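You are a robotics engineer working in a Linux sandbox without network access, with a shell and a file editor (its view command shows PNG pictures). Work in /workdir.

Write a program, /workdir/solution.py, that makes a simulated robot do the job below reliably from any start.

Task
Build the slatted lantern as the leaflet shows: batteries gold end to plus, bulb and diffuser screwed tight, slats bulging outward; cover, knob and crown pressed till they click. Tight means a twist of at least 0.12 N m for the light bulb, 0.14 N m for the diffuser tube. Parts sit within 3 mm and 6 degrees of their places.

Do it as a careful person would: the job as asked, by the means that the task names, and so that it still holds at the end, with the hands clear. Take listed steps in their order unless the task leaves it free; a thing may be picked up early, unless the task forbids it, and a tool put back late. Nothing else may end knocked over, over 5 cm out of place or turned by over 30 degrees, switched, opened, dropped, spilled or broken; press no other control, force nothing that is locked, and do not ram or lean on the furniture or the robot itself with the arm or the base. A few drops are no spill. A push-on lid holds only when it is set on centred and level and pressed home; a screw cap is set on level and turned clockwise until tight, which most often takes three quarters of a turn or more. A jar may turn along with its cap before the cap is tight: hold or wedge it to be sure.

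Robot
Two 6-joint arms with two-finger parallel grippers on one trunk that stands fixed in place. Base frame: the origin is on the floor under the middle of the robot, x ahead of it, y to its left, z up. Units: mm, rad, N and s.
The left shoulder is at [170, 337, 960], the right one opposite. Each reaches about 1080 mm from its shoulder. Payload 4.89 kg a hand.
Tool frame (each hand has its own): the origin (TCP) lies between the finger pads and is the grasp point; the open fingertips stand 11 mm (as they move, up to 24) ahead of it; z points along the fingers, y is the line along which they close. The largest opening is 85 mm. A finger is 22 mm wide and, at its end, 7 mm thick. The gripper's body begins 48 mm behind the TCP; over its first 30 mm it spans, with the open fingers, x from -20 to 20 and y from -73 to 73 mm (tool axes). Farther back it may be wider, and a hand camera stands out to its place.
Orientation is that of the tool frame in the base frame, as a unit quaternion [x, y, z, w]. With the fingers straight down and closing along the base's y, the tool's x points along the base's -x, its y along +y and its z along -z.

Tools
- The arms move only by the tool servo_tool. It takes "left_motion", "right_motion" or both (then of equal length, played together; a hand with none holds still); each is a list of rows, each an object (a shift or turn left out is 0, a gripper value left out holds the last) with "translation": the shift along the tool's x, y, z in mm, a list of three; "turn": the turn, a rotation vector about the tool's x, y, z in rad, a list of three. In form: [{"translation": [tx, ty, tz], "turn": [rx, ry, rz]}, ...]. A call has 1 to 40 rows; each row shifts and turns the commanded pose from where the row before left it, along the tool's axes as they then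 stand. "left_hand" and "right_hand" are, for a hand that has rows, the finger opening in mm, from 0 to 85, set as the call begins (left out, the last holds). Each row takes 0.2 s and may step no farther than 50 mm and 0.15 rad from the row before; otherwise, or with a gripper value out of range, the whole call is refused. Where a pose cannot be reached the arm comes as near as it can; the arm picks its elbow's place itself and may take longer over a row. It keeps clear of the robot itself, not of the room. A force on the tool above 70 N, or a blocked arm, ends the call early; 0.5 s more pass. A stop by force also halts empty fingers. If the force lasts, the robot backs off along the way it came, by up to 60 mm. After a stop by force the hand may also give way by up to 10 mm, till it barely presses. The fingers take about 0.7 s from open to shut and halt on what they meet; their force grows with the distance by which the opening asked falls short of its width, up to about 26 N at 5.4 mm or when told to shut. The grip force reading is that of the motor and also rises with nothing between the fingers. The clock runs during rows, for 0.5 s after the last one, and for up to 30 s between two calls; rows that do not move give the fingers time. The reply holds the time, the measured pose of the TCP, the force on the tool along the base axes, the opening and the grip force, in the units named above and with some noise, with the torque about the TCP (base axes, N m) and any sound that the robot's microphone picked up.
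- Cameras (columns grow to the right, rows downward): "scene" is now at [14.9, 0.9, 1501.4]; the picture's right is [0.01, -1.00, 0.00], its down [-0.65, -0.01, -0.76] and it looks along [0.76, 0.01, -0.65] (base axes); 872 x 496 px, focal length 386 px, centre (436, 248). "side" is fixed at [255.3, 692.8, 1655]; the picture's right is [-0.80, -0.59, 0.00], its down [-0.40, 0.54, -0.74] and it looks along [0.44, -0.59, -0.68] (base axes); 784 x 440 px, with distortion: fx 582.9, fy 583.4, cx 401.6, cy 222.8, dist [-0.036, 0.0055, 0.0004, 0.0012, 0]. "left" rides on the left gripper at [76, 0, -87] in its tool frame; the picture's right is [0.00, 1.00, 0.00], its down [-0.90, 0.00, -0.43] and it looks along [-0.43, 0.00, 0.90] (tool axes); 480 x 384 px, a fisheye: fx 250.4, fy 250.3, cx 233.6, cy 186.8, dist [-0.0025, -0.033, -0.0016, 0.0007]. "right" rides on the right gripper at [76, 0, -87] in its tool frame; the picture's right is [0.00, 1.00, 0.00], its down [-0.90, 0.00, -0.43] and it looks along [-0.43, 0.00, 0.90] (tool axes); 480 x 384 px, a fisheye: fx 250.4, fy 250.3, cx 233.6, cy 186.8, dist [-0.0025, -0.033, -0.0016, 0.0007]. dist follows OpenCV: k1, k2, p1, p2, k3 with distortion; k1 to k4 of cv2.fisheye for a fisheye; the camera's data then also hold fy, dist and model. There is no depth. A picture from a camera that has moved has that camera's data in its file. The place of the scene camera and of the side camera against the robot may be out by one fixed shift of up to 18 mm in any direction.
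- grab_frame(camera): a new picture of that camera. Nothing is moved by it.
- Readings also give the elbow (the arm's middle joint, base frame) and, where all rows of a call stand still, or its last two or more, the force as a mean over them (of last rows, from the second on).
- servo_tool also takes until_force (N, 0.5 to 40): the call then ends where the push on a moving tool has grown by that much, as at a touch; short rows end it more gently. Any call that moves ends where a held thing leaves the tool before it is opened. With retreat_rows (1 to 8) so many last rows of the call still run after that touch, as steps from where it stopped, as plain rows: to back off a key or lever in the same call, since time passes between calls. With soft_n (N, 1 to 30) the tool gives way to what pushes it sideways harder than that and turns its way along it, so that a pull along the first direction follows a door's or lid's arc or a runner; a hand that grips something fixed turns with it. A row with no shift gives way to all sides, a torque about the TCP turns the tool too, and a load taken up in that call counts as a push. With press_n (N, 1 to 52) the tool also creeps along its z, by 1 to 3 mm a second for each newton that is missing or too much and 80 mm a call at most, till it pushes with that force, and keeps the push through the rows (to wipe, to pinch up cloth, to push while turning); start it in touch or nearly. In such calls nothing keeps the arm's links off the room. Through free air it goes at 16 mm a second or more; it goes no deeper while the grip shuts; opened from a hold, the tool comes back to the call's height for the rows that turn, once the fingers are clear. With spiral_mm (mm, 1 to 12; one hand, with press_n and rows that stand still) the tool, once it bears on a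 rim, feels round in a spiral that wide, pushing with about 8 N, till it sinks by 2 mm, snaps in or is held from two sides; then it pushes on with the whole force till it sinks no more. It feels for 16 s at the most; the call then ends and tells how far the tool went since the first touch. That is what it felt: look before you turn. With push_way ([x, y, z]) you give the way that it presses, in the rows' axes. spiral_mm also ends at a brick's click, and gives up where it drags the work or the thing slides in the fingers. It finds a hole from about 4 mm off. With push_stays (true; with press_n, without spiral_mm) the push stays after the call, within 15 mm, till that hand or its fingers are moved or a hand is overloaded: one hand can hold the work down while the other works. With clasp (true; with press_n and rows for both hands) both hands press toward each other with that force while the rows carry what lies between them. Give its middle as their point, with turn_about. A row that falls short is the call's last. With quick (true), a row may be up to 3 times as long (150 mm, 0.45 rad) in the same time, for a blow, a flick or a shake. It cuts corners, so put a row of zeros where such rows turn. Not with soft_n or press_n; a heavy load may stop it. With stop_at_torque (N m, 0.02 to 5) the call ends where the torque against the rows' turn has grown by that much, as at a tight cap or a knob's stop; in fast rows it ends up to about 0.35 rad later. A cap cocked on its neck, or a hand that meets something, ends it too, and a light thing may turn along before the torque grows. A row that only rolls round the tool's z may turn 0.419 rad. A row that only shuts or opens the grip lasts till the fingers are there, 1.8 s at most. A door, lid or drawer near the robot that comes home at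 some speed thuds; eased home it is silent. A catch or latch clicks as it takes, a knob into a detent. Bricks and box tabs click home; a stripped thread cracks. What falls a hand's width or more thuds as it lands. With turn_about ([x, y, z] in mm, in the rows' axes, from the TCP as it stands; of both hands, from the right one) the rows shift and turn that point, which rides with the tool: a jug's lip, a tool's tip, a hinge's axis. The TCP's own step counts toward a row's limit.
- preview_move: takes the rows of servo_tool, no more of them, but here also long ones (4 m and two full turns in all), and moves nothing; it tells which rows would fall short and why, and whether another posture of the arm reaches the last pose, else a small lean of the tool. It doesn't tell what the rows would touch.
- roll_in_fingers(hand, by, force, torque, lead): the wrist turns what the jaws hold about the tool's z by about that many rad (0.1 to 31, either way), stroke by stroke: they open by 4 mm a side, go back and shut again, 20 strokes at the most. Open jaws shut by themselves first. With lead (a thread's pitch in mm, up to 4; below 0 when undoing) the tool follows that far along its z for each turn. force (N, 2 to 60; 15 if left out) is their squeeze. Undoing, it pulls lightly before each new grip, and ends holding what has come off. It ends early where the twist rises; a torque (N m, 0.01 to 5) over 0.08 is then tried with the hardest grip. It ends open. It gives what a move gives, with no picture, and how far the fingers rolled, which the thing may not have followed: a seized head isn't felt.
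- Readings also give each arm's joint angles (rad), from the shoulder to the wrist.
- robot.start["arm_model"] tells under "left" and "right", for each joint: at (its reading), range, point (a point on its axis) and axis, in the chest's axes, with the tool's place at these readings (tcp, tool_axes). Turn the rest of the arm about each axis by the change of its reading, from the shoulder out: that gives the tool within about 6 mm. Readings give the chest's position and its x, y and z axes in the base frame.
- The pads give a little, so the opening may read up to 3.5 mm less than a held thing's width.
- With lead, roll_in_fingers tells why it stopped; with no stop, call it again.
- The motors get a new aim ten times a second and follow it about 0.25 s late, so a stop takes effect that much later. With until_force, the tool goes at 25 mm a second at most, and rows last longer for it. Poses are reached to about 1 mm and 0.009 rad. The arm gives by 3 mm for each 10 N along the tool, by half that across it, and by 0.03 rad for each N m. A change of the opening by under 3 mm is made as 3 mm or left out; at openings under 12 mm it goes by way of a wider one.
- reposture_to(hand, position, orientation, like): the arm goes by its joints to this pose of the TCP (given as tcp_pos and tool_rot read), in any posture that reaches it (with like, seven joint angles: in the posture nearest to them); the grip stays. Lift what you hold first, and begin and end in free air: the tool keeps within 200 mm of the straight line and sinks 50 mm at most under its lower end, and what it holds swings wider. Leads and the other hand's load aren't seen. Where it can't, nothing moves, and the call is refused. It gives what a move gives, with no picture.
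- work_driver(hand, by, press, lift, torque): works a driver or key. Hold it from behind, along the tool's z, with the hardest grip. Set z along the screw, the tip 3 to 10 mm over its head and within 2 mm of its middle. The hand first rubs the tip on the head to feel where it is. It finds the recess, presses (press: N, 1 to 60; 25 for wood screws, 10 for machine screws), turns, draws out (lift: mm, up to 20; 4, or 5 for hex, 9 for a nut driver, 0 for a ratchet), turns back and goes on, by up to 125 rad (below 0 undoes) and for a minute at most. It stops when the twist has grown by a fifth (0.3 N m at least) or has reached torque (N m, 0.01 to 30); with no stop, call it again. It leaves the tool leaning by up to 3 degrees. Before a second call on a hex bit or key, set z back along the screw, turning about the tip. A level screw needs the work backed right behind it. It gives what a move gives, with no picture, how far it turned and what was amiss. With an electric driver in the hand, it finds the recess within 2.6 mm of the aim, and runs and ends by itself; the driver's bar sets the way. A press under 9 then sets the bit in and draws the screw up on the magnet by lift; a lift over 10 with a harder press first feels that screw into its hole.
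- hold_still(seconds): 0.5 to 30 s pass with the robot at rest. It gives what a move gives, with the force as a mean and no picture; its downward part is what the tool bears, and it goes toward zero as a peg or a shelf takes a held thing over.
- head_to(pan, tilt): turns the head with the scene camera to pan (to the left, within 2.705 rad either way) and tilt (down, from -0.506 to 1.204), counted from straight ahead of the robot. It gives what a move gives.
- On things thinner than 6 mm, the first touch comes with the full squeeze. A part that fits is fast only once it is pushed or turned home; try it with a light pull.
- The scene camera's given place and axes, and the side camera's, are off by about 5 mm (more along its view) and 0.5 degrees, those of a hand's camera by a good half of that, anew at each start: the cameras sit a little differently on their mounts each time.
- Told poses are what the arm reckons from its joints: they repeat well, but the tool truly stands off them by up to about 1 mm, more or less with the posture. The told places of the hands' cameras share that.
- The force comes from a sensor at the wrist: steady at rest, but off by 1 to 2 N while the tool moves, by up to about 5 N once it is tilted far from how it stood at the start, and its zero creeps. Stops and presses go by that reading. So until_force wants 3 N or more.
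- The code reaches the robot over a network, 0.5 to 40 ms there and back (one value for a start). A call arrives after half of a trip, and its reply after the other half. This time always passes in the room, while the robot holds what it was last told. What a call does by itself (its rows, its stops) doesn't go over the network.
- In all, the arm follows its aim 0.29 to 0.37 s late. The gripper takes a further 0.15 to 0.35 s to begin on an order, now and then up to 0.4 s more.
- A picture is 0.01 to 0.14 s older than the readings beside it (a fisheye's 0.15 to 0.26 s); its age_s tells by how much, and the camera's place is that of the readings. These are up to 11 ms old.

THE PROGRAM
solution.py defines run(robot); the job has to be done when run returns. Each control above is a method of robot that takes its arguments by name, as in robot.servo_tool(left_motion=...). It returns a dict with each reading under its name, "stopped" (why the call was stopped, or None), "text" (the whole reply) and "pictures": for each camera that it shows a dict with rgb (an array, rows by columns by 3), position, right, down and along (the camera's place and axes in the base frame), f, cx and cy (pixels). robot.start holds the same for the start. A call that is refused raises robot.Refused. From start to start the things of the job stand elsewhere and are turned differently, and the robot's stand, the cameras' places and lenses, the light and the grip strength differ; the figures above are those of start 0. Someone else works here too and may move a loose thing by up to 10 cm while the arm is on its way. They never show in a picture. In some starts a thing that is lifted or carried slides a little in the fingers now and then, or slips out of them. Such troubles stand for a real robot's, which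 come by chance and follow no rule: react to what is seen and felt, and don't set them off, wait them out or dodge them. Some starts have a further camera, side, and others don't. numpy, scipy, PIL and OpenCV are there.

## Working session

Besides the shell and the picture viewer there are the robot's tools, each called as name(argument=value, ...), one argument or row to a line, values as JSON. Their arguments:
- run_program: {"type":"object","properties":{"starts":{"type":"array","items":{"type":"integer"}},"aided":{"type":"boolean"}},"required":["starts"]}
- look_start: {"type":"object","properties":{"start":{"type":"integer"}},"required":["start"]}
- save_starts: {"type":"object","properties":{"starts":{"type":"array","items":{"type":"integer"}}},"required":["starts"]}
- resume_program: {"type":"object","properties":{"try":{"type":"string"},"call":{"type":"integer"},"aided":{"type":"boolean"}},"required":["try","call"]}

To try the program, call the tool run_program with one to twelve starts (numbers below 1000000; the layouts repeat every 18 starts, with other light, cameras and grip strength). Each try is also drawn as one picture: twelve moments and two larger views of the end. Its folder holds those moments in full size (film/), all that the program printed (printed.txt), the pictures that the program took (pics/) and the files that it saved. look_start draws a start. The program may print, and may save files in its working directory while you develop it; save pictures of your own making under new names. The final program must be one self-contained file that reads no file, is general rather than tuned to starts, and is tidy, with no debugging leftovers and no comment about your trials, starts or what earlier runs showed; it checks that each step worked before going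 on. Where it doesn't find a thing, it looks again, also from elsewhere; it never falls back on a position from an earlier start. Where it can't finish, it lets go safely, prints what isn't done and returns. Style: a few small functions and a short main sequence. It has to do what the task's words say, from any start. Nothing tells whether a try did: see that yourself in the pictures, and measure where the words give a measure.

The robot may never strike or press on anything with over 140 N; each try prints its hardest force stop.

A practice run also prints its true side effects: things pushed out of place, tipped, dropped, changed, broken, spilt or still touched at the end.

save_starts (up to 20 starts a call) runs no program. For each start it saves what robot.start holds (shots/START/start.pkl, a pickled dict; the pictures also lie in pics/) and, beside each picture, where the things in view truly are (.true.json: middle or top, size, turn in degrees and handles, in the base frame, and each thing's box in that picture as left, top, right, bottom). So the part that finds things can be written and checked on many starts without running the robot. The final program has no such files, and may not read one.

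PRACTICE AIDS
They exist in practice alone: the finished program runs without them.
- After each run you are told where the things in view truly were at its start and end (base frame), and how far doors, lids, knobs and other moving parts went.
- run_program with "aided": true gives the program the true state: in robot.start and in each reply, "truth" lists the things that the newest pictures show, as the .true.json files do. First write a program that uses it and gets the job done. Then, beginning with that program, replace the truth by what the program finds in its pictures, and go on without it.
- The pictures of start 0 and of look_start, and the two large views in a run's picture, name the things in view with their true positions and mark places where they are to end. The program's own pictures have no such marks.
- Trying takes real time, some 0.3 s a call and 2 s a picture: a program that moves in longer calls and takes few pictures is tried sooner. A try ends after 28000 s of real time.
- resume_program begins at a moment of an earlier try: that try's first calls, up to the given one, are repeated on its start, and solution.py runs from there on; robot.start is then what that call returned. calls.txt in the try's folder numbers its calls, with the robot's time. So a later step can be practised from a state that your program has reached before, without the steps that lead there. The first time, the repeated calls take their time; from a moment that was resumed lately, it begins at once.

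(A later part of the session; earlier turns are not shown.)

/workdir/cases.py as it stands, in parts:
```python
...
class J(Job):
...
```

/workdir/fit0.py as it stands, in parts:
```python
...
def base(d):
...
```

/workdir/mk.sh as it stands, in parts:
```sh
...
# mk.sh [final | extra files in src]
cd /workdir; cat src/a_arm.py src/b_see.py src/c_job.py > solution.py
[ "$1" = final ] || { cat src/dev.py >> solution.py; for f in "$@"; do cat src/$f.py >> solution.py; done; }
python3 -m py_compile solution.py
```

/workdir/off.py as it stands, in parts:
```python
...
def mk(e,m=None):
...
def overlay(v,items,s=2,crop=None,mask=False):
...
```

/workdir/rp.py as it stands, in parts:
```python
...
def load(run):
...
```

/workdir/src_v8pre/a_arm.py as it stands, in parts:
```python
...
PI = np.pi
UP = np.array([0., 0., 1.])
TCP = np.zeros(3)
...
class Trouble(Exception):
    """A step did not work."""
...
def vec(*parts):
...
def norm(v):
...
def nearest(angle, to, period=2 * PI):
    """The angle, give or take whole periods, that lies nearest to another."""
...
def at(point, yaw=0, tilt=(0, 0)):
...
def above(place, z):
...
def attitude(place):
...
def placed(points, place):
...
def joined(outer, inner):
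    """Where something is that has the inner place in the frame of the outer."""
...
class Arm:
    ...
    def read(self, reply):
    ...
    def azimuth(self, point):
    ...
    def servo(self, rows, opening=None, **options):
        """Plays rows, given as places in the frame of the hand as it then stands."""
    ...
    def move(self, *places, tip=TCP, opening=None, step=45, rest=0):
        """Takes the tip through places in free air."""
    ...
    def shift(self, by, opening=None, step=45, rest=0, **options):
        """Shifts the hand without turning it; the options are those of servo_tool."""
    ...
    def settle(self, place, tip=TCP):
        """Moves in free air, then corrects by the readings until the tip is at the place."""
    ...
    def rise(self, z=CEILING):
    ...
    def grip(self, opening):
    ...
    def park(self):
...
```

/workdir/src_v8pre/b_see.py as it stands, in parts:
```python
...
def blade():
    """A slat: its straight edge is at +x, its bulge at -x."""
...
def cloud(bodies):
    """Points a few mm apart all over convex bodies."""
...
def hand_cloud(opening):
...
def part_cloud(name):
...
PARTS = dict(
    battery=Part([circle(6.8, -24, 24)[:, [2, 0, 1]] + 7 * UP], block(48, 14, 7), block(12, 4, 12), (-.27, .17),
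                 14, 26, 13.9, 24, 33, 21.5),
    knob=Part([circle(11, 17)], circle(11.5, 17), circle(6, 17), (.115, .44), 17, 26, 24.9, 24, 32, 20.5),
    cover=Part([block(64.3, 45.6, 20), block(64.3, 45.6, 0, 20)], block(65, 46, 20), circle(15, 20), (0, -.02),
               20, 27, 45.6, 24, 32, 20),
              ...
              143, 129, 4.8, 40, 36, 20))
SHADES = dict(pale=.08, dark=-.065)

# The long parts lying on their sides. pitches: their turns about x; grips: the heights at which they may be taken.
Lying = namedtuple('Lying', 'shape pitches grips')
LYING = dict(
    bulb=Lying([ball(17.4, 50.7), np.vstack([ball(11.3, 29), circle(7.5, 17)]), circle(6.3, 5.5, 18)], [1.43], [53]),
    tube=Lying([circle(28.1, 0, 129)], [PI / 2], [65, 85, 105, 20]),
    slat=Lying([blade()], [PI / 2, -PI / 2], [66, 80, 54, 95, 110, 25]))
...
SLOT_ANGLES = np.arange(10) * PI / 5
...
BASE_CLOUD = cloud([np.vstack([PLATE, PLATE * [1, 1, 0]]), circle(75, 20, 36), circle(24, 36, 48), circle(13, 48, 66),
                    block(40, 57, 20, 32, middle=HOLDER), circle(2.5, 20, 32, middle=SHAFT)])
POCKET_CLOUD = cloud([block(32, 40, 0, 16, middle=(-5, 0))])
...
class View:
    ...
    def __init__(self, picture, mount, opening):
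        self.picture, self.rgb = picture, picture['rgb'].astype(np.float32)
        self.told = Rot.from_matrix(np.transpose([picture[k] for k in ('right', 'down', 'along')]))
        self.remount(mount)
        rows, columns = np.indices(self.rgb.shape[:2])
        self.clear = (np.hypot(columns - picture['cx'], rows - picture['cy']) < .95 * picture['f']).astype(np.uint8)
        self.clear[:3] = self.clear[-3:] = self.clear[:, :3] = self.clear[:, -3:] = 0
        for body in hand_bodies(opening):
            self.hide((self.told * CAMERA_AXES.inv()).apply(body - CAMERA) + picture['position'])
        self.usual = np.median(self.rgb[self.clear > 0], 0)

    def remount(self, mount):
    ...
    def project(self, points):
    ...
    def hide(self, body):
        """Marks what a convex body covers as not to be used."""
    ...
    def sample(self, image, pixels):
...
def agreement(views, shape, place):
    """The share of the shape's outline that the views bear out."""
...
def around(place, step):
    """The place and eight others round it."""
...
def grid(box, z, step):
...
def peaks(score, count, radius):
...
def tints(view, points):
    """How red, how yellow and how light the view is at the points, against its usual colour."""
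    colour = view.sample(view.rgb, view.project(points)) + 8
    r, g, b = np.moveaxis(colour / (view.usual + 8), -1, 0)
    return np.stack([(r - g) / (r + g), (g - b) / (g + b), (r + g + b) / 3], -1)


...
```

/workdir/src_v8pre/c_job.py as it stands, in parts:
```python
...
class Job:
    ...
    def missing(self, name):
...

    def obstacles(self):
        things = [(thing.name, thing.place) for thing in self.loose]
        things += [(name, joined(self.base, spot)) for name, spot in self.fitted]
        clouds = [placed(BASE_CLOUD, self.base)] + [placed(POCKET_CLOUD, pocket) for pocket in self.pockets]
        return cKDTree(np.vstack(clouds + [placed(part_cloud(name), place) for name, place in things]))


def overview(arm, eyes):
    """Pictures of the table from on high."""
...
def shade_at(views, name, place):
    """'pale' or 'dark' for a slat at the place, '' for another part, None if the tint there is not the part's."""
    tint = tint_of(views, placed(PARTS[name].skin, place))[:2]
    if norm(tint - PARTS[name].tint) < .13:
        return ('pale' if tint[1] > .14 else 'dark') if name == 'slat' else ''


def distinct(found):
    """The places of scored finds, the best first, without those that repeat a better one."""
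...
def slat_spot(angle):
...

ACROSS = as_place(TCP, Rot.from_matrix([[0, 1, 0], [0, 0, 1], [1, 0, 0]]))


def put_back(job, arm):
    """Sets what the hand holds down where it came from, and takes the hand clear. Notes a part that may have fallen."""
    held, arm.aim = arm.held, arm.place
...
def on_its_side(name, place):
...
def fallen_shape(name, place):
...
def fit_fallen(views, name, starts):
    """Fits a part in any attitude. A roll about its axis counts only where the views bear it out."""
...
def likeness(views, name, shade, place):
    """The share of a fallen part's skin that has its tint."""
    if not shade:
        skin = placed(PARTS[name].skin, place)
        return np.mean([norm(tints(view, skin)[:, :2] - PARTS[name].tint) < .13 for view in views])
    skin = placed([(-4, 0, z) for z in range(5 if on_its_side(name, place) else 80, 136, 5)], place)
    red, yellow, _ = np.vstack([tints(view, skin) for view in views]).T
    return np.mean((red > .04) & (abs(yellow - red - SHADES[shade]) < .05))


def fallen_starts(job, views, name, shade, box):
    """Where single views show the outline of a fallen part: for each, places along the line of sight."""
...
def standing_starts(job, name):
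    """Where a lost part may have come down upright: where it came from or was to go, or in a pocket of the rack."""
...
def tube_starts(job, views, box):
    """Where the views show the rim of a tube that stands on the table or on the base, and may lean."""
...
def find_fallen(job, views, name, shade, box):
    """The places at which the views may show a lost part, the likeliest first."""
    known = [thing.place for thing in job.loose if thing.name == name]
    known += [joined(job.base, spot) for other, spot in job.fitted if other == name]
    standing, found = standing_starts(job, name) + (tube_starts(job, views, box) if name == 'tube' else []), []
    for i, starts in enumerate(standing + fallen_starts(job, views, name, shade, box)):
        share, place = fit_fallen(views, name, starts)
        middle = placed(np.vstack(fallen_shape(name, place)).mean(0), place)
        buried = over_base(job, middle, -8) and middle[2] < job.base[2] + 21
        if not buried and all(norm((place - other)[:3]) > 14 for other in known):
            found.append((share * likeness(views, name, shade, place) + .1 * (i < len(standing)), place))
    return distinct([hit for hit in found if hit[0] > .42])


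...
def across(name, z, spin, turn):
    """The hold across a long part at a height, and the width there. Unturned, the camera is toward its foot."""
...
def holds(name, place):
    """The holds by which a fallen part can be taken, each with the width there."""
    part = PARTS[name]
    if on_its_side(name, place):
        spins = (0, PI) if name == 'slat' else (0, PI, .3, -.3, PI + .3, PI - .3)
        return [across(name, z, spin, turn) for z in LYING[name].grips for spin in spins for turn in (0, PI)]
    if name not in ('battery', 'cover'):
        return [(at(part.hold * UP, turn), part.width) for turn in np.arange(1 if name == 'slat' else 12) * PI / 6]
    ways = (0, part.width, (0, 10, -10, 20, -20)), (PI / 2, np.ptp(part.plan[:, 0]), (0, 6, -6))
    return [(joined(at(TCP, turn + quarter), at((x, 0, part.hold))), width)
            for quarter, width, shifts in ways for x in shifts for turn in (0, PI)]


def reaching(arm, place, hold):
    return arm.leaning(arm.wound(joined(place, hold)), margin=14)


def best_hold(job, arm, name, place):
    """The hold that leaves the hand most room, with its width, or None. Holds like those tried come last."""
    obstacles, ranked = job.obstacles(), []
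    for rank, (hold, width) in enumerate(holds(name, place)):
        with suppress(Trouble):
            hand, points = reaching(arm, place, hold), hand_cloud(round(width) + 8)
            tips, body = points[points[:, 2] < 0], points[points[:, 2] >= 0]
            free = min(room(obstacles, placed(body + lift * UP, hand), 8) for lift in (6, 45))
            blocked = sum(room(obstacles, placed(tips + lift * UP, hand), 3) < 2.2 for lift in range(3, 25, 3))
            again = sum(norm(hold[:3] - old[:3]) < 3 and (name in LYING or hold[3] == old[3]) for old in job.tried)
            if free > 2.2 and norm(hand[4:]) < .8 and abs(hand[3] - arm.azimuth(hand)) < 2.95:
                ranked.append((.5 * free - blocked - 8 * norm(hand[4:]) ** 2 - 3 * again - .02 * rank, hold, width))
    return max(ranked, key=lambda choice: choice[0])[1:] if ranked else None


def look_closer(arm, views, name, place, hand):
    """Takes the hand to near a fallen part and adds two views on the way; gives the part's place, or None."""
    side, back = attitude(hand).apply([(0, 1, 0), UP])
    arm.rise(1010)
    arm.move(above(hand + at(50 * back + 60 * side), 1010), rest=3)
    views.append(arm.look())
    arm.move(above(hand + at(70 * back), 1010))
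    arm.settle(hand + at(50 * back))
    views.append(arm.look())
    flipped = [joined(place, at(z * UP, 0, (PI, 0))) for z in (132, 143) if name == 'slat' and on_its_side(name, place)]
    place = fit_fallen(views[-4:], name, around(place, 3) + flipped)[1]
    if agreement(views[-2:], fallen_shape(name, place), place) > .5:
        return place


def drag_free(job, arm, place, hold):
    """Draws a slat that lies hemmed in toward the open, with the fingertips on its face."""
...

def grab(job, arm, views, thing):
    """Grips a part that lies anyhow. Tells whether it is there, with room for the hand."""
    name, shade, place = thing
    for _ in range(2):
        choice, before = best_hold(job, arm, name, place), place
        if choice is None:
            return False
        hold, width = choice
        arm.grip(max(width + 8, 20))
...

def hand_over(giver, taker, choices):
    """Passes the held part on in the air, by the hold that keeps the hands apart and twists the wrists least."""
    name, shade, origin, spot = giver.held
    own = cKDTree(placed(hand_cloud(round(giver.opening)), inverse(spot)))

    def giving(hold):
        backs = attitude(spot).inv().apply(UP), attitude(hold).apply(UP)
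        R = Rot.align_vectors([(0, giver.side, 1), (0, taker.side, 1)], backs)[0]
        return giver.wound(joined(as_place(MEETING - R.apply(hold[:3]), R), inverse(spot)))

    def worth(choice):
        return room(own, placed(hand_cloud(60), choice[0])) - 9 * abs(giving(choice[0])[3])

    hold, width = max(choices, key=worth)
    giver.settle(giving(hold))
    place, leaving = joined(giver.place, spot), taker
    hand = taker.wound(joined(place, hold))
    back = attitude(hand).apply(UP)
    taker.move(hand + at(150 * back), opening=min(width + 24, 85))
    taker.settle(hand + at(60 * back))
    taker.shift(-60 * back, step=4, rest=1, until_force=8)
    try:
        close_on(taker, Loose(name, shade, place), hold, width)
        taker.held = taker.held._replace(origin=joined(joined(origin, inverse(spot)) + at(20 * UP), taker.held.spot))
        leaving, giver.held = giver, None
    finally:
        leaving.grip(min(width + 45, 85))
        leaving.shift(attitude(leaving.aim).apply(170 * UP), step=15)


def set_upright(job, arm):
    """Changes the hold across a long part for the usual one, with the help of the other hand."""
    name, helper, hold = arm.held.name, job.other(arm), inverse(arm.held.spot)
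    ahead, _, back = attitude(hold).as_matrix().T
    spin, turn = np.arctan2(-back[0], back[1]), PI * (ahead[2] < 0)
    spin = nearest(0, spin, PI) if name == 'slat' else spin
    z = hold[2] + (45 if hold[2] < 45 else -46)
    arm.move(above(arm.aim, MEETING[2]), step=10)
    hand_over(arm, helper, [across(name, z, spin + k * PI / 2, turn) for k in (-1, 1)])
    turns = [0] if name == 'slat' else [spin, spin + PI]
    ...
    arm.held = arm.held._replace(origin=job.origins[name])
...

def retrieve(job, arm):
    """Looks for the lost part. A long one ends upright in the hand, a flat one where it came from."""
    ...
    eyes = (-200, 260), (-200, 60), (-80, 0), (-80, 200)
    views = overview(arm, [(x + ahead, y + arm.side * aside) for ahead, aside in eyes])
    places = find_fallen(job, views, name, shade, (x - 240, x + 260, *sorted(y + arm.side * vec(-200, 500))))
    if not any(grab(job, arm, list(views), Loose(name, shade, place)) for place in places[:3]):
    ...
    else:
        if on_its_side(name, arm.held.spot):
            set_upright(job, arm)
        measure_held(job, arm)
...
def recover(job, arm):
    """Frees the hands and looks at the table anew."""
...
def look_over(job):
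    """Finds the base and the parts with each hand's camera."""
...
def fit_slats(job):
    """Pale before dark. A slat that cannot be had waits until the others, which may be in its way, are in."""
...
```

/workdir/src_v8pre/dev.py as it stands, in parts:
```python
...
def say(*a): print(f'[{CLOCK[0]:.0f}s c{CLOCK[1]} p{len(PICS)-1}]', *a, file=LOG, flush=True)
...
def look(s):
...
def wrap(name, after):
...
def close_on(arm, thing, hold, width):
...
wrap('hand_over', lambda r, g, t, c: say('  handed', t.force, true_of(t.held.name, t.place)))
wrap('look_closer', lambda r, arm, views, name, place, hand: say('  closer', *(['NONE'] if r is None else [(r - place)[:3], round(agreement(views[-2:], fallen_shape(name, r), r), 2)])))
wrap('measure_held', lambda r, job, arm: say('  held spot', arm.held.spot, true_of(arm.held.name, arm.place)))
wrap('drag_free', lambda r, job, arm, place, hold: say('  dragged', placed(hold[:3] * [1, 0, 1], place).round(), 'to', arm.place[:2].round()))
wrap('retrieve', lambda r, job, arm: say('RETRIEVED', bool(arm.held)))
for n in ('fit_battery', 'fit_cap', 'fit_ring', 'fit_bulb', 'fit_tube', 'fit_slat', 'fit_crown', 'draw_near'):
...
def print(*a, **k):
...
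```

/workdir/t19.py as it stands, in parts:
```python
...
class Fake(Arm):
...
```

```bash
cd /workdir && python3 - <<'E'
def sub(f,a,b,n=1):
    s=open(f).read(); assert s.count(a)==n,(f,a,s.count(a)); open(f,'w').write(s.replace(a,b))
B,Cj='src/b_see.py','src/c_job.py'
sub(B,"""        self.usual = np.median(self.rgb[self.clear > 0], 0)
""","""        r, g, b = np.moveaxis((self.rgb + 8) / (np.median(self.rgb[self.clear > 0], 0) + 8), -1, 0)
        self.tint = np.dstack([(r - g) / (r + g), (g - b) / (g + b)])
""")
sub(B,'''    """How red, how yellow and how light the view is at the points, against its usual colour."""
    colour = view.sample(view.rgb, view.project(points)) + 8
    r, g, b = np.moveaxis(colour / (view.usual + 8), -1, 0)
    return np.stack([(r - g) / (r + g), (g - b) / (g + b), (r + g + b) / 3], -1)
''','''    """How red and how yellow the view is at the points, against its usual colour."""
    return view.sample(view.tint, view.project(points))


def is_wood(tint, shade):
    red, yellow = np.moveaxis(tint, -1, 0)
    return (red > .04) & (abs(yellow - red - SHADES[shade]) < .05)
''')
open(B,'a').write('''

def wood_at(views, images, points):
    return np.array([view.sample(image, view.project(points)) for view, image in zip(views, images)])


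def cover(views, images, middles, turns):
    """For slats with these middles and turns, how much more wood than other things they cover in the views."""
    rays = np.array([turns.inv().apply(view.eye - middles) for view in views])
    areas = abs(rays) @ (.2, 1, .04) / norm(rays)
    gains = wood_at(views, images, middles[:, None] + SLAT_SKIN @ turns.inv().as_matrix()).mean(2) * areas ** .7
    return gains.sum(0) - gains.max(0) / 2 - (turns.apply(UP)[:, 2] < -.4)


def fittest(views, images, middles, turns, group, keep):
    """Of each group of slats, those that cover most wood."""
    order = np.argsort(-cover(views, images, middles, turns).reshape(-1, group))[:, :keep]
    chosen = (order + np.arange(0, len(middles), group)[:, None]).ravel()
    return middles[chosen], turns[chosen]


def search_fallen_slats(views, shade, box, z):
    """Scored places of a slat in any attitude, by a random search round the spots at which the views show wood."""
    random = np.random.default_rng(0)
    images = [cv2.GaussianBlur((2. * is_wood(view.tint, shade) - 1) * view.clear, (0, 0), 1) for view in views]
    points = np.stack([grid(box, z + height, 4) for height in range(3, 100, 5)], 2)
    wood = wood_at(views, images, points)
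    wood = wood.sum(0) - wood.max(0) / 2
    spots = [points[ij][wood[ij].argmax()] for ij in peaks(cv2.GaussianBlur(wood.max(2), (0, 0), 1.5), 10, 10)]
    middles = np.repeat(spots, 2000, 0) + random.normal(0, (4, 4, 8), (20000, 3))
    middles, turns = fittest(views, images, middles, Rot.random(20000, random), 2000, 24)
    for scale in np.geomspace(1.5, .1, 30):
        steps = random.normal(0, (5, 4, 14, .12, .12, .6), (240, 12, 6)) * random.uniform(0, scale, (240, 12, 1))
        steps[:, 0] = 0
        steps[:, 1:4, 3:] += PI * np.eye(3)
        steps, turns = steps.reshape(-1, 6), turns[np.arange(240).repeat(12)]
        middles, turns = middles.repeat(12, 0) + turns.apply(steps[:, :3]), turns * Rot.from_rotvec(steps[:, 3:])
        middles, turns = fittest(views, images, middles, turns, 12, 1)
    return zip(cover(views, images, middles, turns), map(as_place, middles - turns.apply(SLAT_MIDDLE), turns))
''')
sub(B,"SHADES = dict(pale=.08, dark=-.065)\n","SHADES = dict(pale=.08, dark=-.065)\nSLAT_MIDDLE = vec(-8, 0, 68)\nSLAT_SKIN = cloud([blade()])[::17] - SLAT_MIDDLE\n")
sub(Cj,"placed(PARTS[name].skin, place))[:2]","placed(PARTS[name].skin, place))")
sub(Cj,'''    if not shade:
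        skin = placed(PARTS[name].skin, place)
        return np.mean([norm(tints(view, skin)[:, :2] - PARTS[name].tint) < .13 for view in views])
    skin = placed([(-4, 0, z) for z in range(5 if on_its_side(name, place) else 80, 136, 5)], place)
    red, yellow, _ = np.vstack([tints(view, skin) for view in views]).T
    return np.mean((red > .04) & (abs(yellow - red - SHADES[shade]) < .05))
''','''    if not shade:
        skin = placed(PARTS[name].skin, place)
        return np.mean([norm(tints(view, skin) - PARTS[name].tint) < .13 for view in views])
    skin = placed([(-4, 0, z) for z in range(5 if on_its_side(name, place) else 25, 136, 4)], place)
    hits = np.hstack([is_wood(tints(v, skin), shade)[v.sample(v.clear, v.project(skin)) > 0] for v in views])
    return hits.sum() / (len(hits) + 2)
''')
sub(Cj,'''    standing, found = standing_starts(job, name) + (tube_starts(job, views, box) if name == 'tube' else []), []
    for i, starts in enumerate(standing + fallen_starts(job, views, name, shade, box)):
''','''    standing = standing_starts(job, name) + (tube_starts(job, views, box) if name == 'tube' else [])
    fallen, found = fallen_starts(job, views, name, shade, box), []
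    if name == 'slat':
        fallen += [[place] for place in distinct(search_fallen_slats(views, shade, box, job.base[2]))[:12]]
    for i, starts in enumerate(standing + fallen):
''')
sub(Cj,'''    part = PARTS[name]
    if on_its_side(name, place):
        spins = (0, PI) if name == 'slat' else (0, PI, .3, -.3, PI + .3, PI - .3)
        return [across(name, z, spin, turn) for z in LYING[name].grips for spin in spins for turn in (0, PI)]
    if name not in ('battery', 'cover'):
        return [(at(part.hold * UP, turn), part.width) for turn in np.arange(1 if name == 'slat' else 12) * PI / 6]
''','''    part = PARTS[name]
    if name == 'slat' or on_its_side(name, place):
        spins = np.arange(4) * PI / 2 if name == 'slat' else (0, PI, .3, -.3, PI + .3, PI - .3)
        crosswise = [across(name, z, spin, turn) for z in LYING[name].grips for spin in spins for turn in (0, PI)]
        return [(hold, part.width) for hold in TOP_HOLDS if name == 'slat'] + crosswise
    if name not in ('battery', 'cover'):
        return [(at(part.hold * UP, turn), part.width) for turn in np.arange(12) * PI / 6]
''')
sub(Cj,"""[1, 0, 0]]))

""","""[1, 0, 0]]))
TOP_HOLDS = [at(PARTS['slat'].hold * UP)] + [joined(at((-3, 0, 119), 0, (0, lean)), at(10 * UP, turn))
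                                             for lean in (.5, -.5, 1, -1) for turn in (0, PI)]

""")
sub(Cj,'''            hand, points = reaching(arm, place, hold), hand_cloud(round(width) + 8)
''','''            hand, points = reaching(arm, place, hold), hand_cloud(span(width))
''')
sub(Cj,'''            if free > 2.2 and norm(hand[4:]) < .8 and abs(hand[3] - arm.azimuth(hand)) < 2.95:
                ranked.append((.5 * free - blocked - 8 * norm(hand[4:]) ** 2 - 3 * again - .02 * rank, hold, width))
''','''            worth = .5 * free - blocked - 8 * norm(hand[4:]) ** 2 - 3 * again - .02 * rank + 1.5 * (rank == 0)
            if free > 2.2 and norm(hand[4:]) < .85 and abs(hand[3] - arm.azimuth(hand)) < 2.95:
                ranked.append((worth, hold, width))
''')
sub(Cj,'''def reaching(arm, place, hold):''','''def span(width):
    return max(round(width) + 8, 20)


def reaching(arm, place, hold):''')
sub(Cj,'''def look_closer(arm, views, name, place, hand):
    """Takes the hand to near a fallen part and adds two views on the way; gives the part's place, or None."""
    side, back = attitude(hand).apply([(0, 1, 0), UP])
    arm.rise(1010)
    arm.move(above(hand + at(50 * back + 60 * side), 1010), rest=3)
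    views.append(arm.look())
    arm.move(above(hand + at(70 * back), 1010))
    arm.settle(hand + at(50 * back))
    views.append(arm.look())
    flipped = [joined(place, at(z * UP, 0, (PI, 0))) for z in (132, 143) if name == 'slat' and on_its_side(name, place)]
    place = fit_fallen(views[-4:], name, around(place, 3) + flipped)[1]
    if agreement(views[-2:], fallen_shape(name, place), place) > .5:
        return place
''','''def masked(job, view):
    """The view, less what the tall things that are known cover."""
    for name, place in job.things():
        if PARTS[name].top > 100:
            view.hide(placed(np.vstack(PARTS[name].shape), place))
    return view


def look_closer(job, arm, views, thing, hand):
    """Takes the hand to near a fallen part and adds two views on the way; gives the part's place, or None."""
    (name, shade, place), (side, back) = thing, attitude(hand).apply([(0, 1, 0), UP])
    arm.rise(1010)
    arm.move(above(hand + at(50 * back + 60 * side), 1010), rest=3)
    views.append(masked(job, arm.look()))
    arm.move(above(hand + at(70 * back), 1010))
    arm.settle(hand + at(50 * back))
    views.append(masked(job, arm.look()))
    flipped = [joined(place, at(z * UP, 0, (PI, 0))) for z in (132, 143) if shade and norm(place[4:]) > 1.1]
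    place = fit_fallen(views[-4:], name, around(place, 3) + flipped)[1]
    share = agreement(views[-2:], fallen_shape(name, place), place)
    if share * (likeness(views[-4:], name, shade, place) if shade else 1) > .5:
        return place
''')
sub(Cj,'''    def obstacles(self):
        things = [(thing.name, thing.place) for thing in self.loose]
        things += [(name, joined(self.base, spot)) for name, spot in self.fitted]
        clouds = [placed(BASE_CLOUD, self.base)] + [placed(POCKET_CLOUD, pocket) for pocket in self.pockets]
        return cKDTree(np.vstack(clouds + [placed(part_cloud(name), place) for name, place in things]))
''','''    def things(self):
        fitted = [(name, joined(self.base, spot)) for name, spot in self.fitted]
        return fitted + [(thing.name, thing.place) for thing in self.loose]

    def obstacles(self):
        clouds = [placed(BASE_CLOUD, self.base)] + [placed(POCKET_CLOUD, pocket) for pocket in self.pockets]
        return cKDTree(np.vstack(clouds + [placed(part_cloud(name), place) for name, place in self.things()]))
''')
sub(Cj,'''    known = [thing.place for thing in job.loose if thing.name == name]
    known += [joined(job.base, spot) for other, spot in job.fitted if other == name]
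''','''    known = [place for other, place in job.things() if other == name]
''')
s=open(Cj).read(); a=s.index('def grab('); b=s.index('def hand_over(')
s=s[:a]+'''def seize(job, arm, thing, hold, width):
    """Goes down on a fallen part, grips it and lifts it. A slat that takes the rack along is set down again."""
    hand = reaching(arm, thing.place, hold)
    back = attitude(hand).apply(UP)
    arm.settle(hand + at(40 * back))
    empty = arm.force[2]
    arm.shift(-40 * back, step=1.5, rest=1, until_force=4)
    try:
        close_on(arm, thing, hold, width)
    except Trouble:
        arm.grip(span(width))
        arm.shift(30 * back, step=6)
        if thing.name == 'slat' and width > 10:
            drag_free(job, arm, thing.place, hold)
        raise
    arm.shift(40 * back, step=4, rest=4)
    if thing.name == 'slat' and empty - arm.force[2] > .6:
        arm.shift(-40 * back, step=2, until_force=6)
        arm.held = None
        arm.grip(span(width))
        arm.shift(40 * back, step=6)
        raise Trouble('the slat is jammed')


def grab(job, arm, views, thing):
    """Takes up a part that lies anyhow. Tells whether it is there, with room for the hand."""
    for _ in range(2):
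        choice, before = best_hold(job, arm, thing.name, thing.place), thing.place
        if choice is None:
            return False
        hold, width = choice
        arm.grip(span(width))
        place = look_closer(job, arm, views, thing, reaching(arm, before, hold))
        if place is None:
            return False
        thing = thing._replace(place=place)
        if norm(placed(hold[:3], place) - placed(hold[:3], before)) < 8 and norm((place - before)[:3]) < 60:
            job.tried.append(hold)
            seize(job, arm, thing, hold, width)
            return True
    return False


'''+s[b:]
open(Cj,'w').write(s)
sub(Cj,"leaving.grip(min(width + 45, 85))","leaving.grip(min(leaving.opening + 30, 85))")
sub(Cj,'''    """Changes the hold across a long part for the usual one''','''    """Changes the hold on a long part for the usual one''')
sub(Cj,"nearest(0, spin, PI) if name == 'slat' else spin\n    z = hold[2] + (45 if hold[2] < 45 else -46)","nearest(0, spin, PI / 2) if name == 'slat' else spin\n    z = min(hold[2] + (45 if hold[2] < 45 else -46), 70)")
sub(Cj,'''    views = overview(arm, [(x + ahead, y + arm.side * aside) for ahead, aside in eyes])
''','''    views = [masked(job, view) for view in overview(arm, [(x + ahead, y + arm.side * aside) for ahead, aside in eyes])]
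''')
sub(Cj,"        if on_its_side(name, arm.held.spot):\n","        if norm(arm.held.spot[4:]) > .3:\n")
sub('src/dev.py',"lambda r, arm, views, name, place, hand: say('  closer', *(['NONE'] if r is None else [(r - place)[:3], round(agreement(views[-2:], fallen_shape(name, r), r), 2)])))","lambda r, job, arm, views, t, hand: say('  closer', *(['NONE'] if r is None else [(r - t.place)[:3].round(), 'L', round(likeness(views[-4:], t.name, t.shade, r), 2), round(agreement(views[-2:], fallen_shape(t.name, r), r), 2)])))")
E
grep -n "usual" src/b_see.py src/c_job.py; ./mk.sh; cat > t46.py <<'E'
from cases import *
import sys
C=pickle.load(open('slatcases.pkl','rb')); CEN=vec(-10.3,0,71.5)
for i,c in enumerate(C):
    if i%2!=int(sys.argv[1]) or len(c['T'])>1: continue
    job=J(c['E'][0]); job.pockets=c['pockets']; job.origins={'slat':c['origin']}; V=[masked(job,mk(e)) for e in c['E']]; t0=time.time()
    x,y=placed((-28,0,0),job.base)[:2]; box=(x-240,x+260,y-200,y+500); t=c['T'][0]
    R=find_fallen(job,V,'slat',c['shade'],box)
    out=[f"| a{agreement(V,fallen_shape('slat',q),q):.2f} L{likeness(V,'slat',c['shade'],q):.2f} e{norm(placed(CEN,q)-t['centre']):.0f} t{np.degrees(norm(q[4:])):.0f}/{t['tilt']}" for q in R[:3]]
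    good=len(R) and norm(placed(CEN,R[0])-t['centre'])<6 and abs(np.degrees(norm(R[0][4:]))-t['tilt'])<5
    print(i,c['run'][:3]+c['run'][9:],c['shade'][0],f'{time.time()-t0:.0f}s',len(R),'ok' if good else 'BAD',*out[:1 if good else 3],flush=True)
E
(python3 t46.py 0 > o0.txt & python3 t46.py 1 > o1.txt; wait); cat o0.txt o1.txt | sort -n
```

```text
src/b_see.py:268:    """How red and how yellow the view is at the points, against its usual colour."""
src/c_job.py:854:    """Changes the hold on a long part for the usual one, with the help of the other hand."""
0 0200 d 20s 3 ok | a0.86 L0.98 e1 t90/89
1 0201 d 22s 6 ok | a0.91 L0.98 e3 t69/68
2 0201 d 21s 4 ok | a0.93 L0.98 e3 t76/76
7 02010 d 21s 4 ok | a0.91 L0.98 e1 t77/77
8 02012 p 22s 7 BAD | a0.67 L0.96 e357 t104/90 | a0.87 L0.67 e3 t92/90 | a0.86 L0.67 e2 t91/90
9 0202 p 22s 5 ok | a0.92 L0.98 e1 t82/83
10 0202 p 22s 4 ok | a0.87 L0.97 e2 t101/100
11 0203 d 21s 3 ok | a0.90 L0.98 e2 t34/35
13 0205 p 22s 7 ok | a0.90 L0.99 e2 t91/90
14 0207 p 22s 4 ok | a0.94 L0.98 e2 t75/77
15 0207 p 23s 3 ok | a0.95 L0.99 e2 t77/79
18 0208 d 20s 5 ok | a0.92 L0.98 e0 t90/90
19 0208 d 21s 5 ok | a0.90 L0.99 e3 t90/90
22 0210 p 22s 2 ok | a0.92 L0.98 e1 t5/6
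25 0211 d 21s 2 ok | a0.88 L0.98 e2 t93/90
26 0211 d 23s 2 ok | a0.85 L0.98 e4 t94/90
27 02111 d 23s 3 ok | a0.87 L0.98 e2 t91/90
30 02113 p 22s 2 ok | a0.87 L0.89 e0 t6/6
31 02114 d 18s 2 ok | a0.80 L0.99 e3 t77/77
32 02114 p 22s 8 ok | a0.87 L0.98 e2 t1/0
33 02114 d 22s 3 ok | a0.89 L0.99 e2 t89/90
34 0212 d 16s 1 ok | a0.87 L0.51 e1 t5/5
35 0212 d 18s 3 ok | a0.87 L0.98 e2 t97/97
38 0215 d 18s 1 ok | a0.88 L0.61 e1 t0/0
39 0216 d 19s 1 ok | a0.84 L0.76 e1 t5/5
40 0219 p 21s 3 ok | a0.94 L0.98 e2 t18/19
43 02243 d 19s 4 ok | a0.87 L0.97 e1 t89/90
44 02243 d 18s 3 ok | a0.89 L0.91 e3 t89/90
45 02336 p 17s 2 ok | a0.71 L0.84 e3 t72/71
46 02337 p 15s 5 ok | a0.90 L0.98 e2 t5/5
47 02338 d 11s 0 BAD
48 02338 p 17s 4 ok | a0.93 L0.98 e2 t81/82
49 02338 p 18s 8 ok | a0.92 L0.97 e1 t0/0
50 02339 p 19s 4 ok | a0.82 L0.97 e5 t30/29
51 02340 p 21s 6 ok | a0.89 L0.98 e4 t50/53
52 02340 d 19s 6 ok | a0.88 L0.97 e3 t89/90
53 02340 d 20s 3 ok | a0.90 L0.98 e2 t89/90
54 02340 d 19s 5 ok | a0.95 L0.97 e2 t91/90
55 02340 d 19s 3 ok | a0.95 L0.97 e2 t92/90
56 02341 d 22s 2 ok | a0.69 L0.98 e5 t93/90
57 02342 d 19s 2 ok | a0.82 L0.98 e5 t95/96
58 02343 p 19s 3 ok | a0.86 L0.92 e3 t89/85
59 02344 p 20s 6 ok | a0.91 L0.99 e3 t77/79
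60 02344 d 17s 5 ok | a0.91 L0.98 e3 t75/73
61 02344 d 15s 8 ok | a0.88 L0.98 e2 t82/80
62 02344 d 15s 3 ok | a0.90 L0.98 e5 t81/85
63 02345 d 14s 1 ok | a0.85 L0.73 e2 t5/5
64 02345 p 16s 7 ok | a0.88 L0.98 e1 t3/3
65 02345 p 18s 8 ok | a0.93 L0.96 e3 t82/82
66 02549 p 21s 4 BAD | a0.78 L0.98 e8 t3/2 | a0.52 L0.97 e248 t82/2 | a0.45 L0.97 e237 t83/2
67 02549 d 12s 0 BAD
68 02558 d 20s 3 ok | a0.89 L0.98 e0 t99/98
69 02970 p 20s 2 ok | a0.86 L0.98 e2 t48/49
70 02977 p 20s 6 BAD | a0.79 L0.88 e5 t85/95 | a0.81 L0.83 e4 t96/95 | a0.64 L0.87 e521 t58/95
```

```bash
cd /workdir && cat > t47.py <<'E'
from cases import *
import sys
C=pickle.load(open('slatcases.pkl','rb')); CEN=vec(-10.3,0,71.5); ims=[]
for i in (8,32,49,64,66,70):
    c=C[i]
    job=J(c['E'][0]); job.pockets=c['pockets']; job.origins={'slat':c['origin']}; V=[masked(job,mk(e)) for e in c['E']]
    x,y=placed((-28,0,0),job.base)[:2]; box=(x-240,x+260,y-200,y+500); t=c['T'][0]
    R=[q for q in find_fallen(job,V,'slat',c['shade'],box) if norm(placed(CEN,q)-t['centre'])>30]
    print(i,[(placed(CEN,q)-job.base[:3]).round().tolist() for q in R[:4]])
    ims.append(overlay(V[2 if i!=70 else 0],[([blade()],q) for q in R],s=1))
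cv2.imwrite('tmp.png',cv2.cvtColor(np.vstack([np.hstack(ims[:3]),np.hstack(ims[3:])]),cv2.COLOR_RGB2BGR))
E
python3 t47.py
```

```text
8 [[-162.0, -269.0, -6.0], [-164.0, -243.0, -1.0], [33.0, 24.0, 66.0]]
32 [[-5.0, -260.0, 57.0], [1.0, -248.0, 63.0], [6.0, -230.0, 78.0], [204.0, -148.0, 17.0]]
49 [[-74.0, 72.0, 10.0], [2.0, -253.0, 55.0], [-26.0, -250.0, 78.0], [201.0, -151.0, 14.0]]
64 [[-222.0, -169.0, 149.0], [63.0, -276.0, 45.0], [72.0, -257.0, 52.0], [-223.0, -158.0, 151.0]]
66 [[-113.0, -277.0, 65.0], [-117.0, -265.0, 74.0], [-36.0, -44.0, 32.0]]
70 [[-166.0, -213.0, 107.0], [113.0, -288.0, 38.0], [152.0, -273.0, 29.0], [118.0, -252.0, 55.0]]
```

View /workdir/tmp.png

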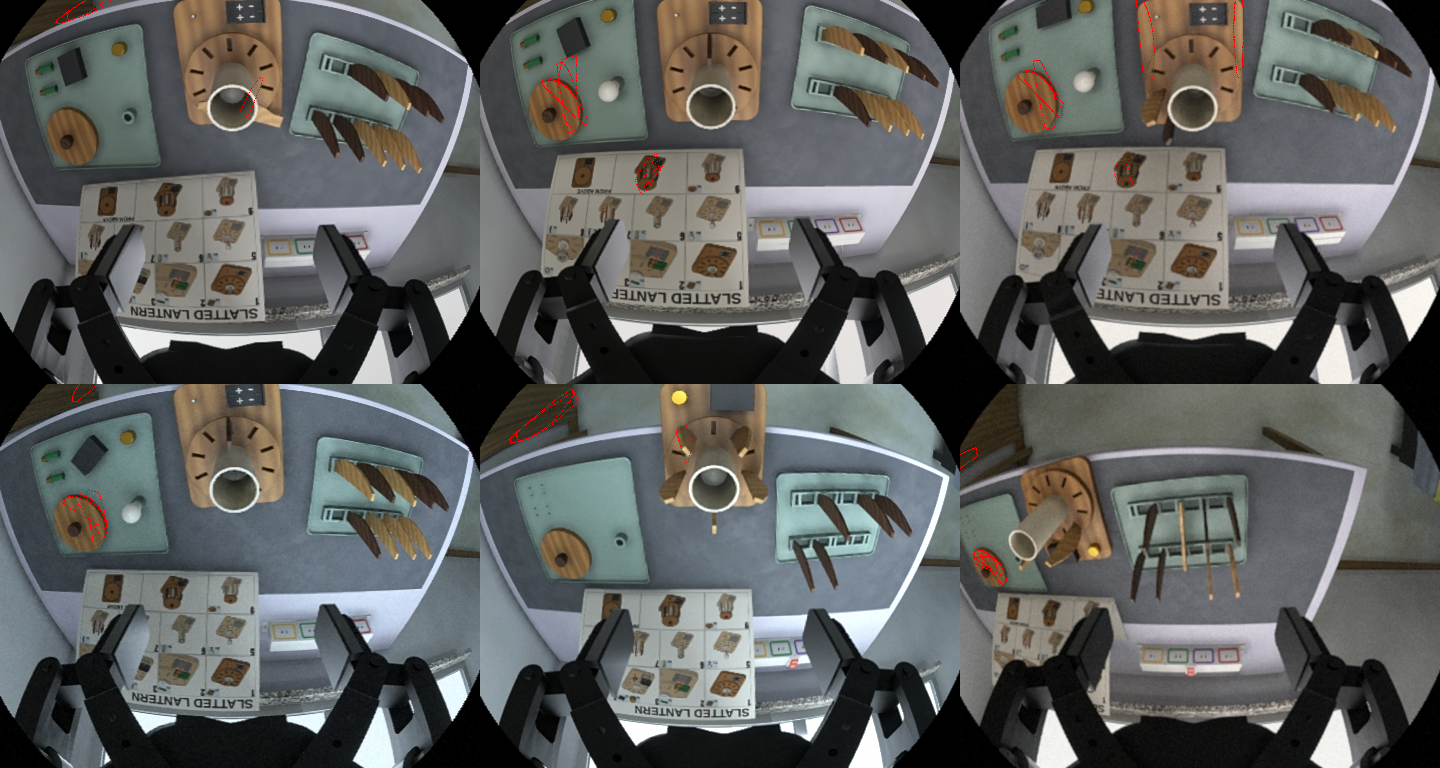

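```bash
cd /workdir && cat > ed.py <<'E'
def sub(f,a,b,n=1):
    s=open(f).read(); assert s.count(a)==n,(f,a,s.count(a)); open(f,'w').write(s.replace(a,b))
A,B,Cj,D='src/a_arm.py','src/b_see.py','src/c_job.py','src/dev.py'
E
python3 - <<'E'
from ed import *
sub(Cj,"else 25, 136, 4)","else 80, 136, 4)")
sub(Cj,'''    """The view, less what the tall things that are known cover."""''','''    """The view, less what is covered by the larger things that are known."""''')
sub(Cj,"PARTS[name].top > 100:","PARTS[name].top > 30:")
sub(Cj,'''    share = agreement(views[-2:], fallen_shape(name, place), place)
    if share * (likeness(views[-4:], name, shade, place) if shade else 1) > .5:
''','''    share = agreement(views[-2:], fallen_shape(name, place), place)
    if share * likeness(views[-4:], name, shade, place) > .58 if shade else share > .5:
''')
sub(Cj,'''        if not buried and all(''','''        inside = box[0] < middle[0] < box[1] and box[2] < middle[1] < box[3]
        if inside and not buried and all(''')
sub(Cj,"if hit[0] > .42])","if hit[0] > (.55 if shade else .42)])")
s=open(D).read()
s=s.replace("wrap('retrieve',","""_seize = seize
def seize(job, arm, thing, hold, width):
    f = []; _settle = arm.settle
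    def settle(*a): _settle(*a); f.append(arm.force.copy())
    arm.settle = settle
    try: _seize(job, arm, thing, hold, width)
    finally: del arm.settle; say('  seized: load', (f[0] - arm.force) if f else None, 'hold', hold)
wrap('retrieve',""")
open(D,'w').write(s)
E
cat > src/expE.py <<'E'

# ---- practice only: slats are let fall over the rack
def build(job):
    r = np.random.default_rng(int(job.robot.start['pictures']['left']['rgb'].sum())); right, left = job.right, job.left
    look_over(job)
    attempt(job, right, draw_near, [(right, at(228 * UP))] + [(left, slat_spot(a) + at(169 * UP)) for a in SLOT_ANGLES])
    right.park()
    _take, state = take, dict(n=0, drops=sorted(r.permutation(10)[:4]))
    def take2(job, arm, name, turns, shade=''):
        had = arm.held; _take(job, arm, name, turns, shade)
        if not had and state['drops'] and 10 - job.missing('slat') >= state['drops'][0] and job.missing('slat') == len([t for t in job.loose if t.name == 'slat']) + 1:
            state['drops'].pop(0); held, arm.held = arm.held, None
            way = job.base[:3] - arm.aim[:3]; way[2] = 0; far = r.random() < .5
            off = vec(r.uniform(-8, 12), r.uniform(-2, 2), 0) + far * (way / norm(way) * r.uniform(0, 45) + vec(r.uniform(-25, 25), 0, 25))
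            arm.move(arm.aim + at(off, 0, (0, r.uniform(-.15, .03)))); arm.servo([at(TCP)] * 4, 18)
            say('DROPPED', shade, 'off', off.round(), 'from', held.origin[:2].round()); arm.grip(0); arm.held = held
            raise Trouble('the slat slipped out of the fingers')
    globals()['take'] = take2
    fit_slats(job); left.park()
_attempt = attempt
def attempt(job, arm, step, *details):
    job.goal = None
    for failures in range(5):
        try:
            if failures: recover(job, arm)
            return step(job, *details)
        except (Trouble, job.robot.Refused) as trouble: print(f'{step.__name__}: {trouble}')
    raise Trouble(f'{step.__name__} did not work')
E
cat mk.sh; cat t19.py | head -50; (python3 t46.py 0 > o0.txt & python3 t46.py 1 > o1.txt; wait); cat o0.txt o1.txt | sort -n | awk '$6!="ok" || $5>2'
```

```text
#!/bin/sh
# mk.sh [final | extra files in src]
cd /workdir; cat src/a_arm.py src/b_see.py src/c_job.py > solution.py
[ "$1" = final ] || { cat src/dev.py >> solution.py; for f in "$@"; do cat src/$f.py >> solution.py; done; }
python3 -m py_compile solution.py
# mock-robot smoke test of the recovery: kinematics only, pictures from the drop experiment
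from cases import *
import sys
C=cases()
class Fake(Arm):
    def __init__(s,name,E):
        s.name,s.side,s.root=name,(1 if name=='left' else -1),vec(60,420 if name=='left' else -420,960)
        s.held=None; s.aim=s.place=at((450,s.side*450,1050)); s.opening=85; s.stopped=''; s.E=E; s.k=0; s.n=0; s.clicks=0
    def servo(s,rows,opening=None,**o):
        for r in rows:
            assert norm(r[:3])<50 and norm(attitude(r).as_rotvec())<.15
            s.aim=joined(s.aim,r); s.n+=1
            assert s.spare(s.aim)>0,(s.aim,s.spare(s.aim))
        s.place=s.aim
        if opening is not None: assert 0<=opening<=85; s.opening=opening
    def look(s):
        s.k+=1; return mk(s.E[(s.k-1)%len(s.E)])
_c=close_on
def close_on(arm,thing,hold,width):
    arm.grip=lambda o:setattr(arm,'opening',width); print('   close',arm.name,hold[:3].round(),round(width),'hand',arm.place.round(2)); _c(arm,thing,hold,width); del arm.grip
import off; off.close_on=close_on
if 'drag' in sys.argv:
    sys.argv.remove('drag')
    def bad(arm,*a): arm.stopped='x'; arm.play=lambda rows,o=None,**k:(arm.servo(rows,o),k and print('   ',k,arm.place[:3])); raise Trouble('met')
    off.close_on=bad; Fake.move=lambda s,*p,**k:(setattr(s,'aim',joined(p[-1],at(-k.get('tip',TCP)))),setattr(s,'place',s.aim))
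for i in map(int,sys.argv[1:]):
    d,name,n,E=C[i]; job=J(E[0]); E=[E[k] for k in ((0,1,4,5) if name=='slat' else (0,1,2,1))]
    job.left,job.right=Fake('left',E),Fake('right',E); arm=job.left if name=='slat' else job.right
    job.lost=(name,'' if name!='slat' else 'dark' if C[i-1][1]=='slat' else 'pale'); job.goal=None; job.origins={name:at((780,arm.side*300,744))}; job.middle=800
    print(i,name); t0=time.time()
    try: retrieve(job,arm)
    except Trouble as t: print('  !!',t)
    print('  ->',arm.held and arm.held.spot.round(2),arm.place.round(1),arm.n,job.other(arm).n,round(time.time()-t0))
1 0201 d 20s 4 ok | a0.91 L0.98 e3 t69/68
2 0201 d 19s 3 ok | a0.93 L0.98 e3 t76/76
7 02010 d 19s 3 ok | a0.91 L0.98 e1 t77/77
9 0202 p 21s 3 ok | a0.92 L0.98 e1 t82/83
18 0208 d 19s 4 ok | a0.92 L0.98 e0 t90/90
19 0208 d 20s 3 ok | a0.90 L0.99 e3 t90/90
46 02337 p 20s 3 ok | a0.90 L0.93 e2 t5/5
51 02340 p 22s 3 ok | a0.89 L0.98 e4 t50/53
52 02340 d 19s 4 ok | a0.88 L0.97 e3 t89/90
54 02340 d 19s 3 ok | a0.95 L0.97 e2 t91/90
55 02340 d 19s 3 ok | a0.95 L0.97 e2 t92/90
59 02344 p 20s 3 ok | a0.91 L0.99 e3 t77/79
60 02344 d 19s 4 ok | a0.91 L0.98 e3 t75/73
61 02344 d 19s 3 ok | a0.88 L0.98 e2 t82/80
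65 02345 p 20s 3 ok | a0.93 L0.96 e3 t82/82
66 02549 p 19s 1 BAD | a0.78 L0.96 e8 t3/2
67 02549 d 9s 0 BAD
70 02977 p 14s 2 BAD | a0.79 L0.88 e5 t85/95 | a0.81 L0.83 e4 t96/95
```

```bash
cd /workdir && cat > t48.py <<'E'
from cases import *
import sys,off
src=open('t19.py').read(); exec(src[src.index('class Fake'):src.index("if 'drag'")])
Fake.force=np.zeros(3)
C=pickle.load(open('slatcases.pkl','rb'))
off.measure_held=lambda *a:0
for a in sys.argv[1:]:
    c=C[int(a.rstrip('e'))]; job=J(c['E'][0]); job.pockets=c['pockets']; job.origins={'slat':c['origin']}; job.middle=800
    job.left,job.right=Fake('left',c['E']),Fake('right',c['E']); arm=job.left
    if 'e' in a:
        _b=off.best_hold
        def bh(job,*r):
            keep,job.loose=job.loose,[]
            try: return _b(job,*r)
            finally: job.loose=keep
        off.best_hold=bh
    off.survey=lambda *a:print('   survey')
    job.lost=('slat',c['shade']); print(a,c['T'][0]['tilt']); t0=time.time()
    try: retrieve(job,arm)
    except Trouble as t: print('  !!',t)
    print('  ->',arm.held and arm.held.spot.round(2),arm.place.round(1),round(time.time()-t0))
    if 'e' in a: off.best_hold=_b
E
python3 t48.py 69 69e 70 70e > o0.txt 2>&1 & python3 t48.py 50 51 11 40 9 > o1.txt 2>&1; wait; cat o0.txt o1.txt
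```

```text
69 49
   close left [ 10.  -0. 110.] 5 hand [798.21 341.81 838.3    0.07  -0.03   0.54]
   close right [-10. -10.  64.] 31 hand [ 640.     -0.   1070.     -0.19    0.79   -0.  ]
   close left [  0.   0. 129.] 5 hand [ 640.      0.   1070.      0.     -0.79    0.  ]
  -> [  -0.    0. -129.    0.    0.   -0.] [ 640.     0.  1070.     0.    -0.8    0. ] 17
69e 49
   close left [  5.   0. 124.] 5 hand [784.47 340.79 844.5    0.07  -0.     0.16]
   close right [-10. -10.  70.] 31 hand [ 640.     -0.   1070.     -0.57    0.79    0.  ]
   close left [  0.   0. 129.] 5 hand [ 640.      0.   1070.      0.     -0.79    0.  ]
  -> [  -0.    0. -129.    0.    0.    0.] [ 640.     0.  1070.     0.    -0.8    0. ] 21
70 95
   close left [10. -0. 66.] 5 hand [809.84 238.22 790.95   0.05   0.07  -0.08]
   close right [ -8. -10.  20.] 26 hand [ 640.     -0.   1070.     -0.      0.79   -0.  ]
   close left [  0.   0. 129.] 5 hand [ 640.      0.   1070.     -0.     -0.79    0.  ]
  -> [  -0.    0. -129.    0.    0.   -0.] [ 640.     0.  1070.    -0.    -0.8    0. ] 24
70e 95
   close left [10. -0. 66.] 5 hand [801.39 237.11 781.07   0.05   0.14  -0.1 ]
   close right [-8. 10. 20.] 26 hand [ 640.      0.   1070.     -0.      0.79    0.  ]
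   close left [  0.   0. 129.] 5 hand [ 640.      0.   1070.     -3.14   -0.79   -0.  ]
  -> [   0.    0. -129.    0.    0.    0.] [ 640.     0.  1070.    -3.1   -0.8   -0. ] 20
50 29
   survey
  -> None [ 786.7  250.1 1104.5    0.     0.    -0.3] 16
51 53
   close left [ -8.  10. 110.] 27 hand [782.72  77.83 831.07   1.53  -0.64   0.11]
   close right [10.  0. 64.] 5 hand [ 640.     -0.   1070.      0.      0.79   -0.  ]
   close left [  0.   0. 129.] 5 hand [ 640.      0.   1070.     -1.57   -0.79    0.  ]
  -> [   0.    0. -129.    0.    0.   -0.] [ 640.     0.  1070.    -1.6   -0.8    0. ] 21
11 35
   survey
  -> None [ 788.4  249.5 1104.5    0.     0.    -0.3] 21
40 19
   close left [  0.   0. 129.] 5 hand [826.8  162.85 873.38   0.01   0.11   0.26]
  -> [  -3.81    0.   -128.94    0.      0.      0.03] [838.3 158.3 911.4   0.    0.1   0.3] 19
9 83
   close left [-10.  10.  66.] 31 hand [657.12 119.15 775.89   1.54  -0.13   0.01]
   close right [10.  0. 20.] 5 hand [ 640.     -0.   1070.     -0.      0.79   -0.  ]
   close left [  0.   0. 129.] 5 hand [ 640.      0.   1070.     -1.57   -0.79    0.  ]
  -> [   0.    0. -129.    0.    0.    0.] [ 640.     0.  1070.    -1.6   -0.8    0. ] 20
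```

```bash
cd /workdir && ./mk.sh expE && awk 'length>120' src/[abc]_*.py
```

```text
(no output)
```

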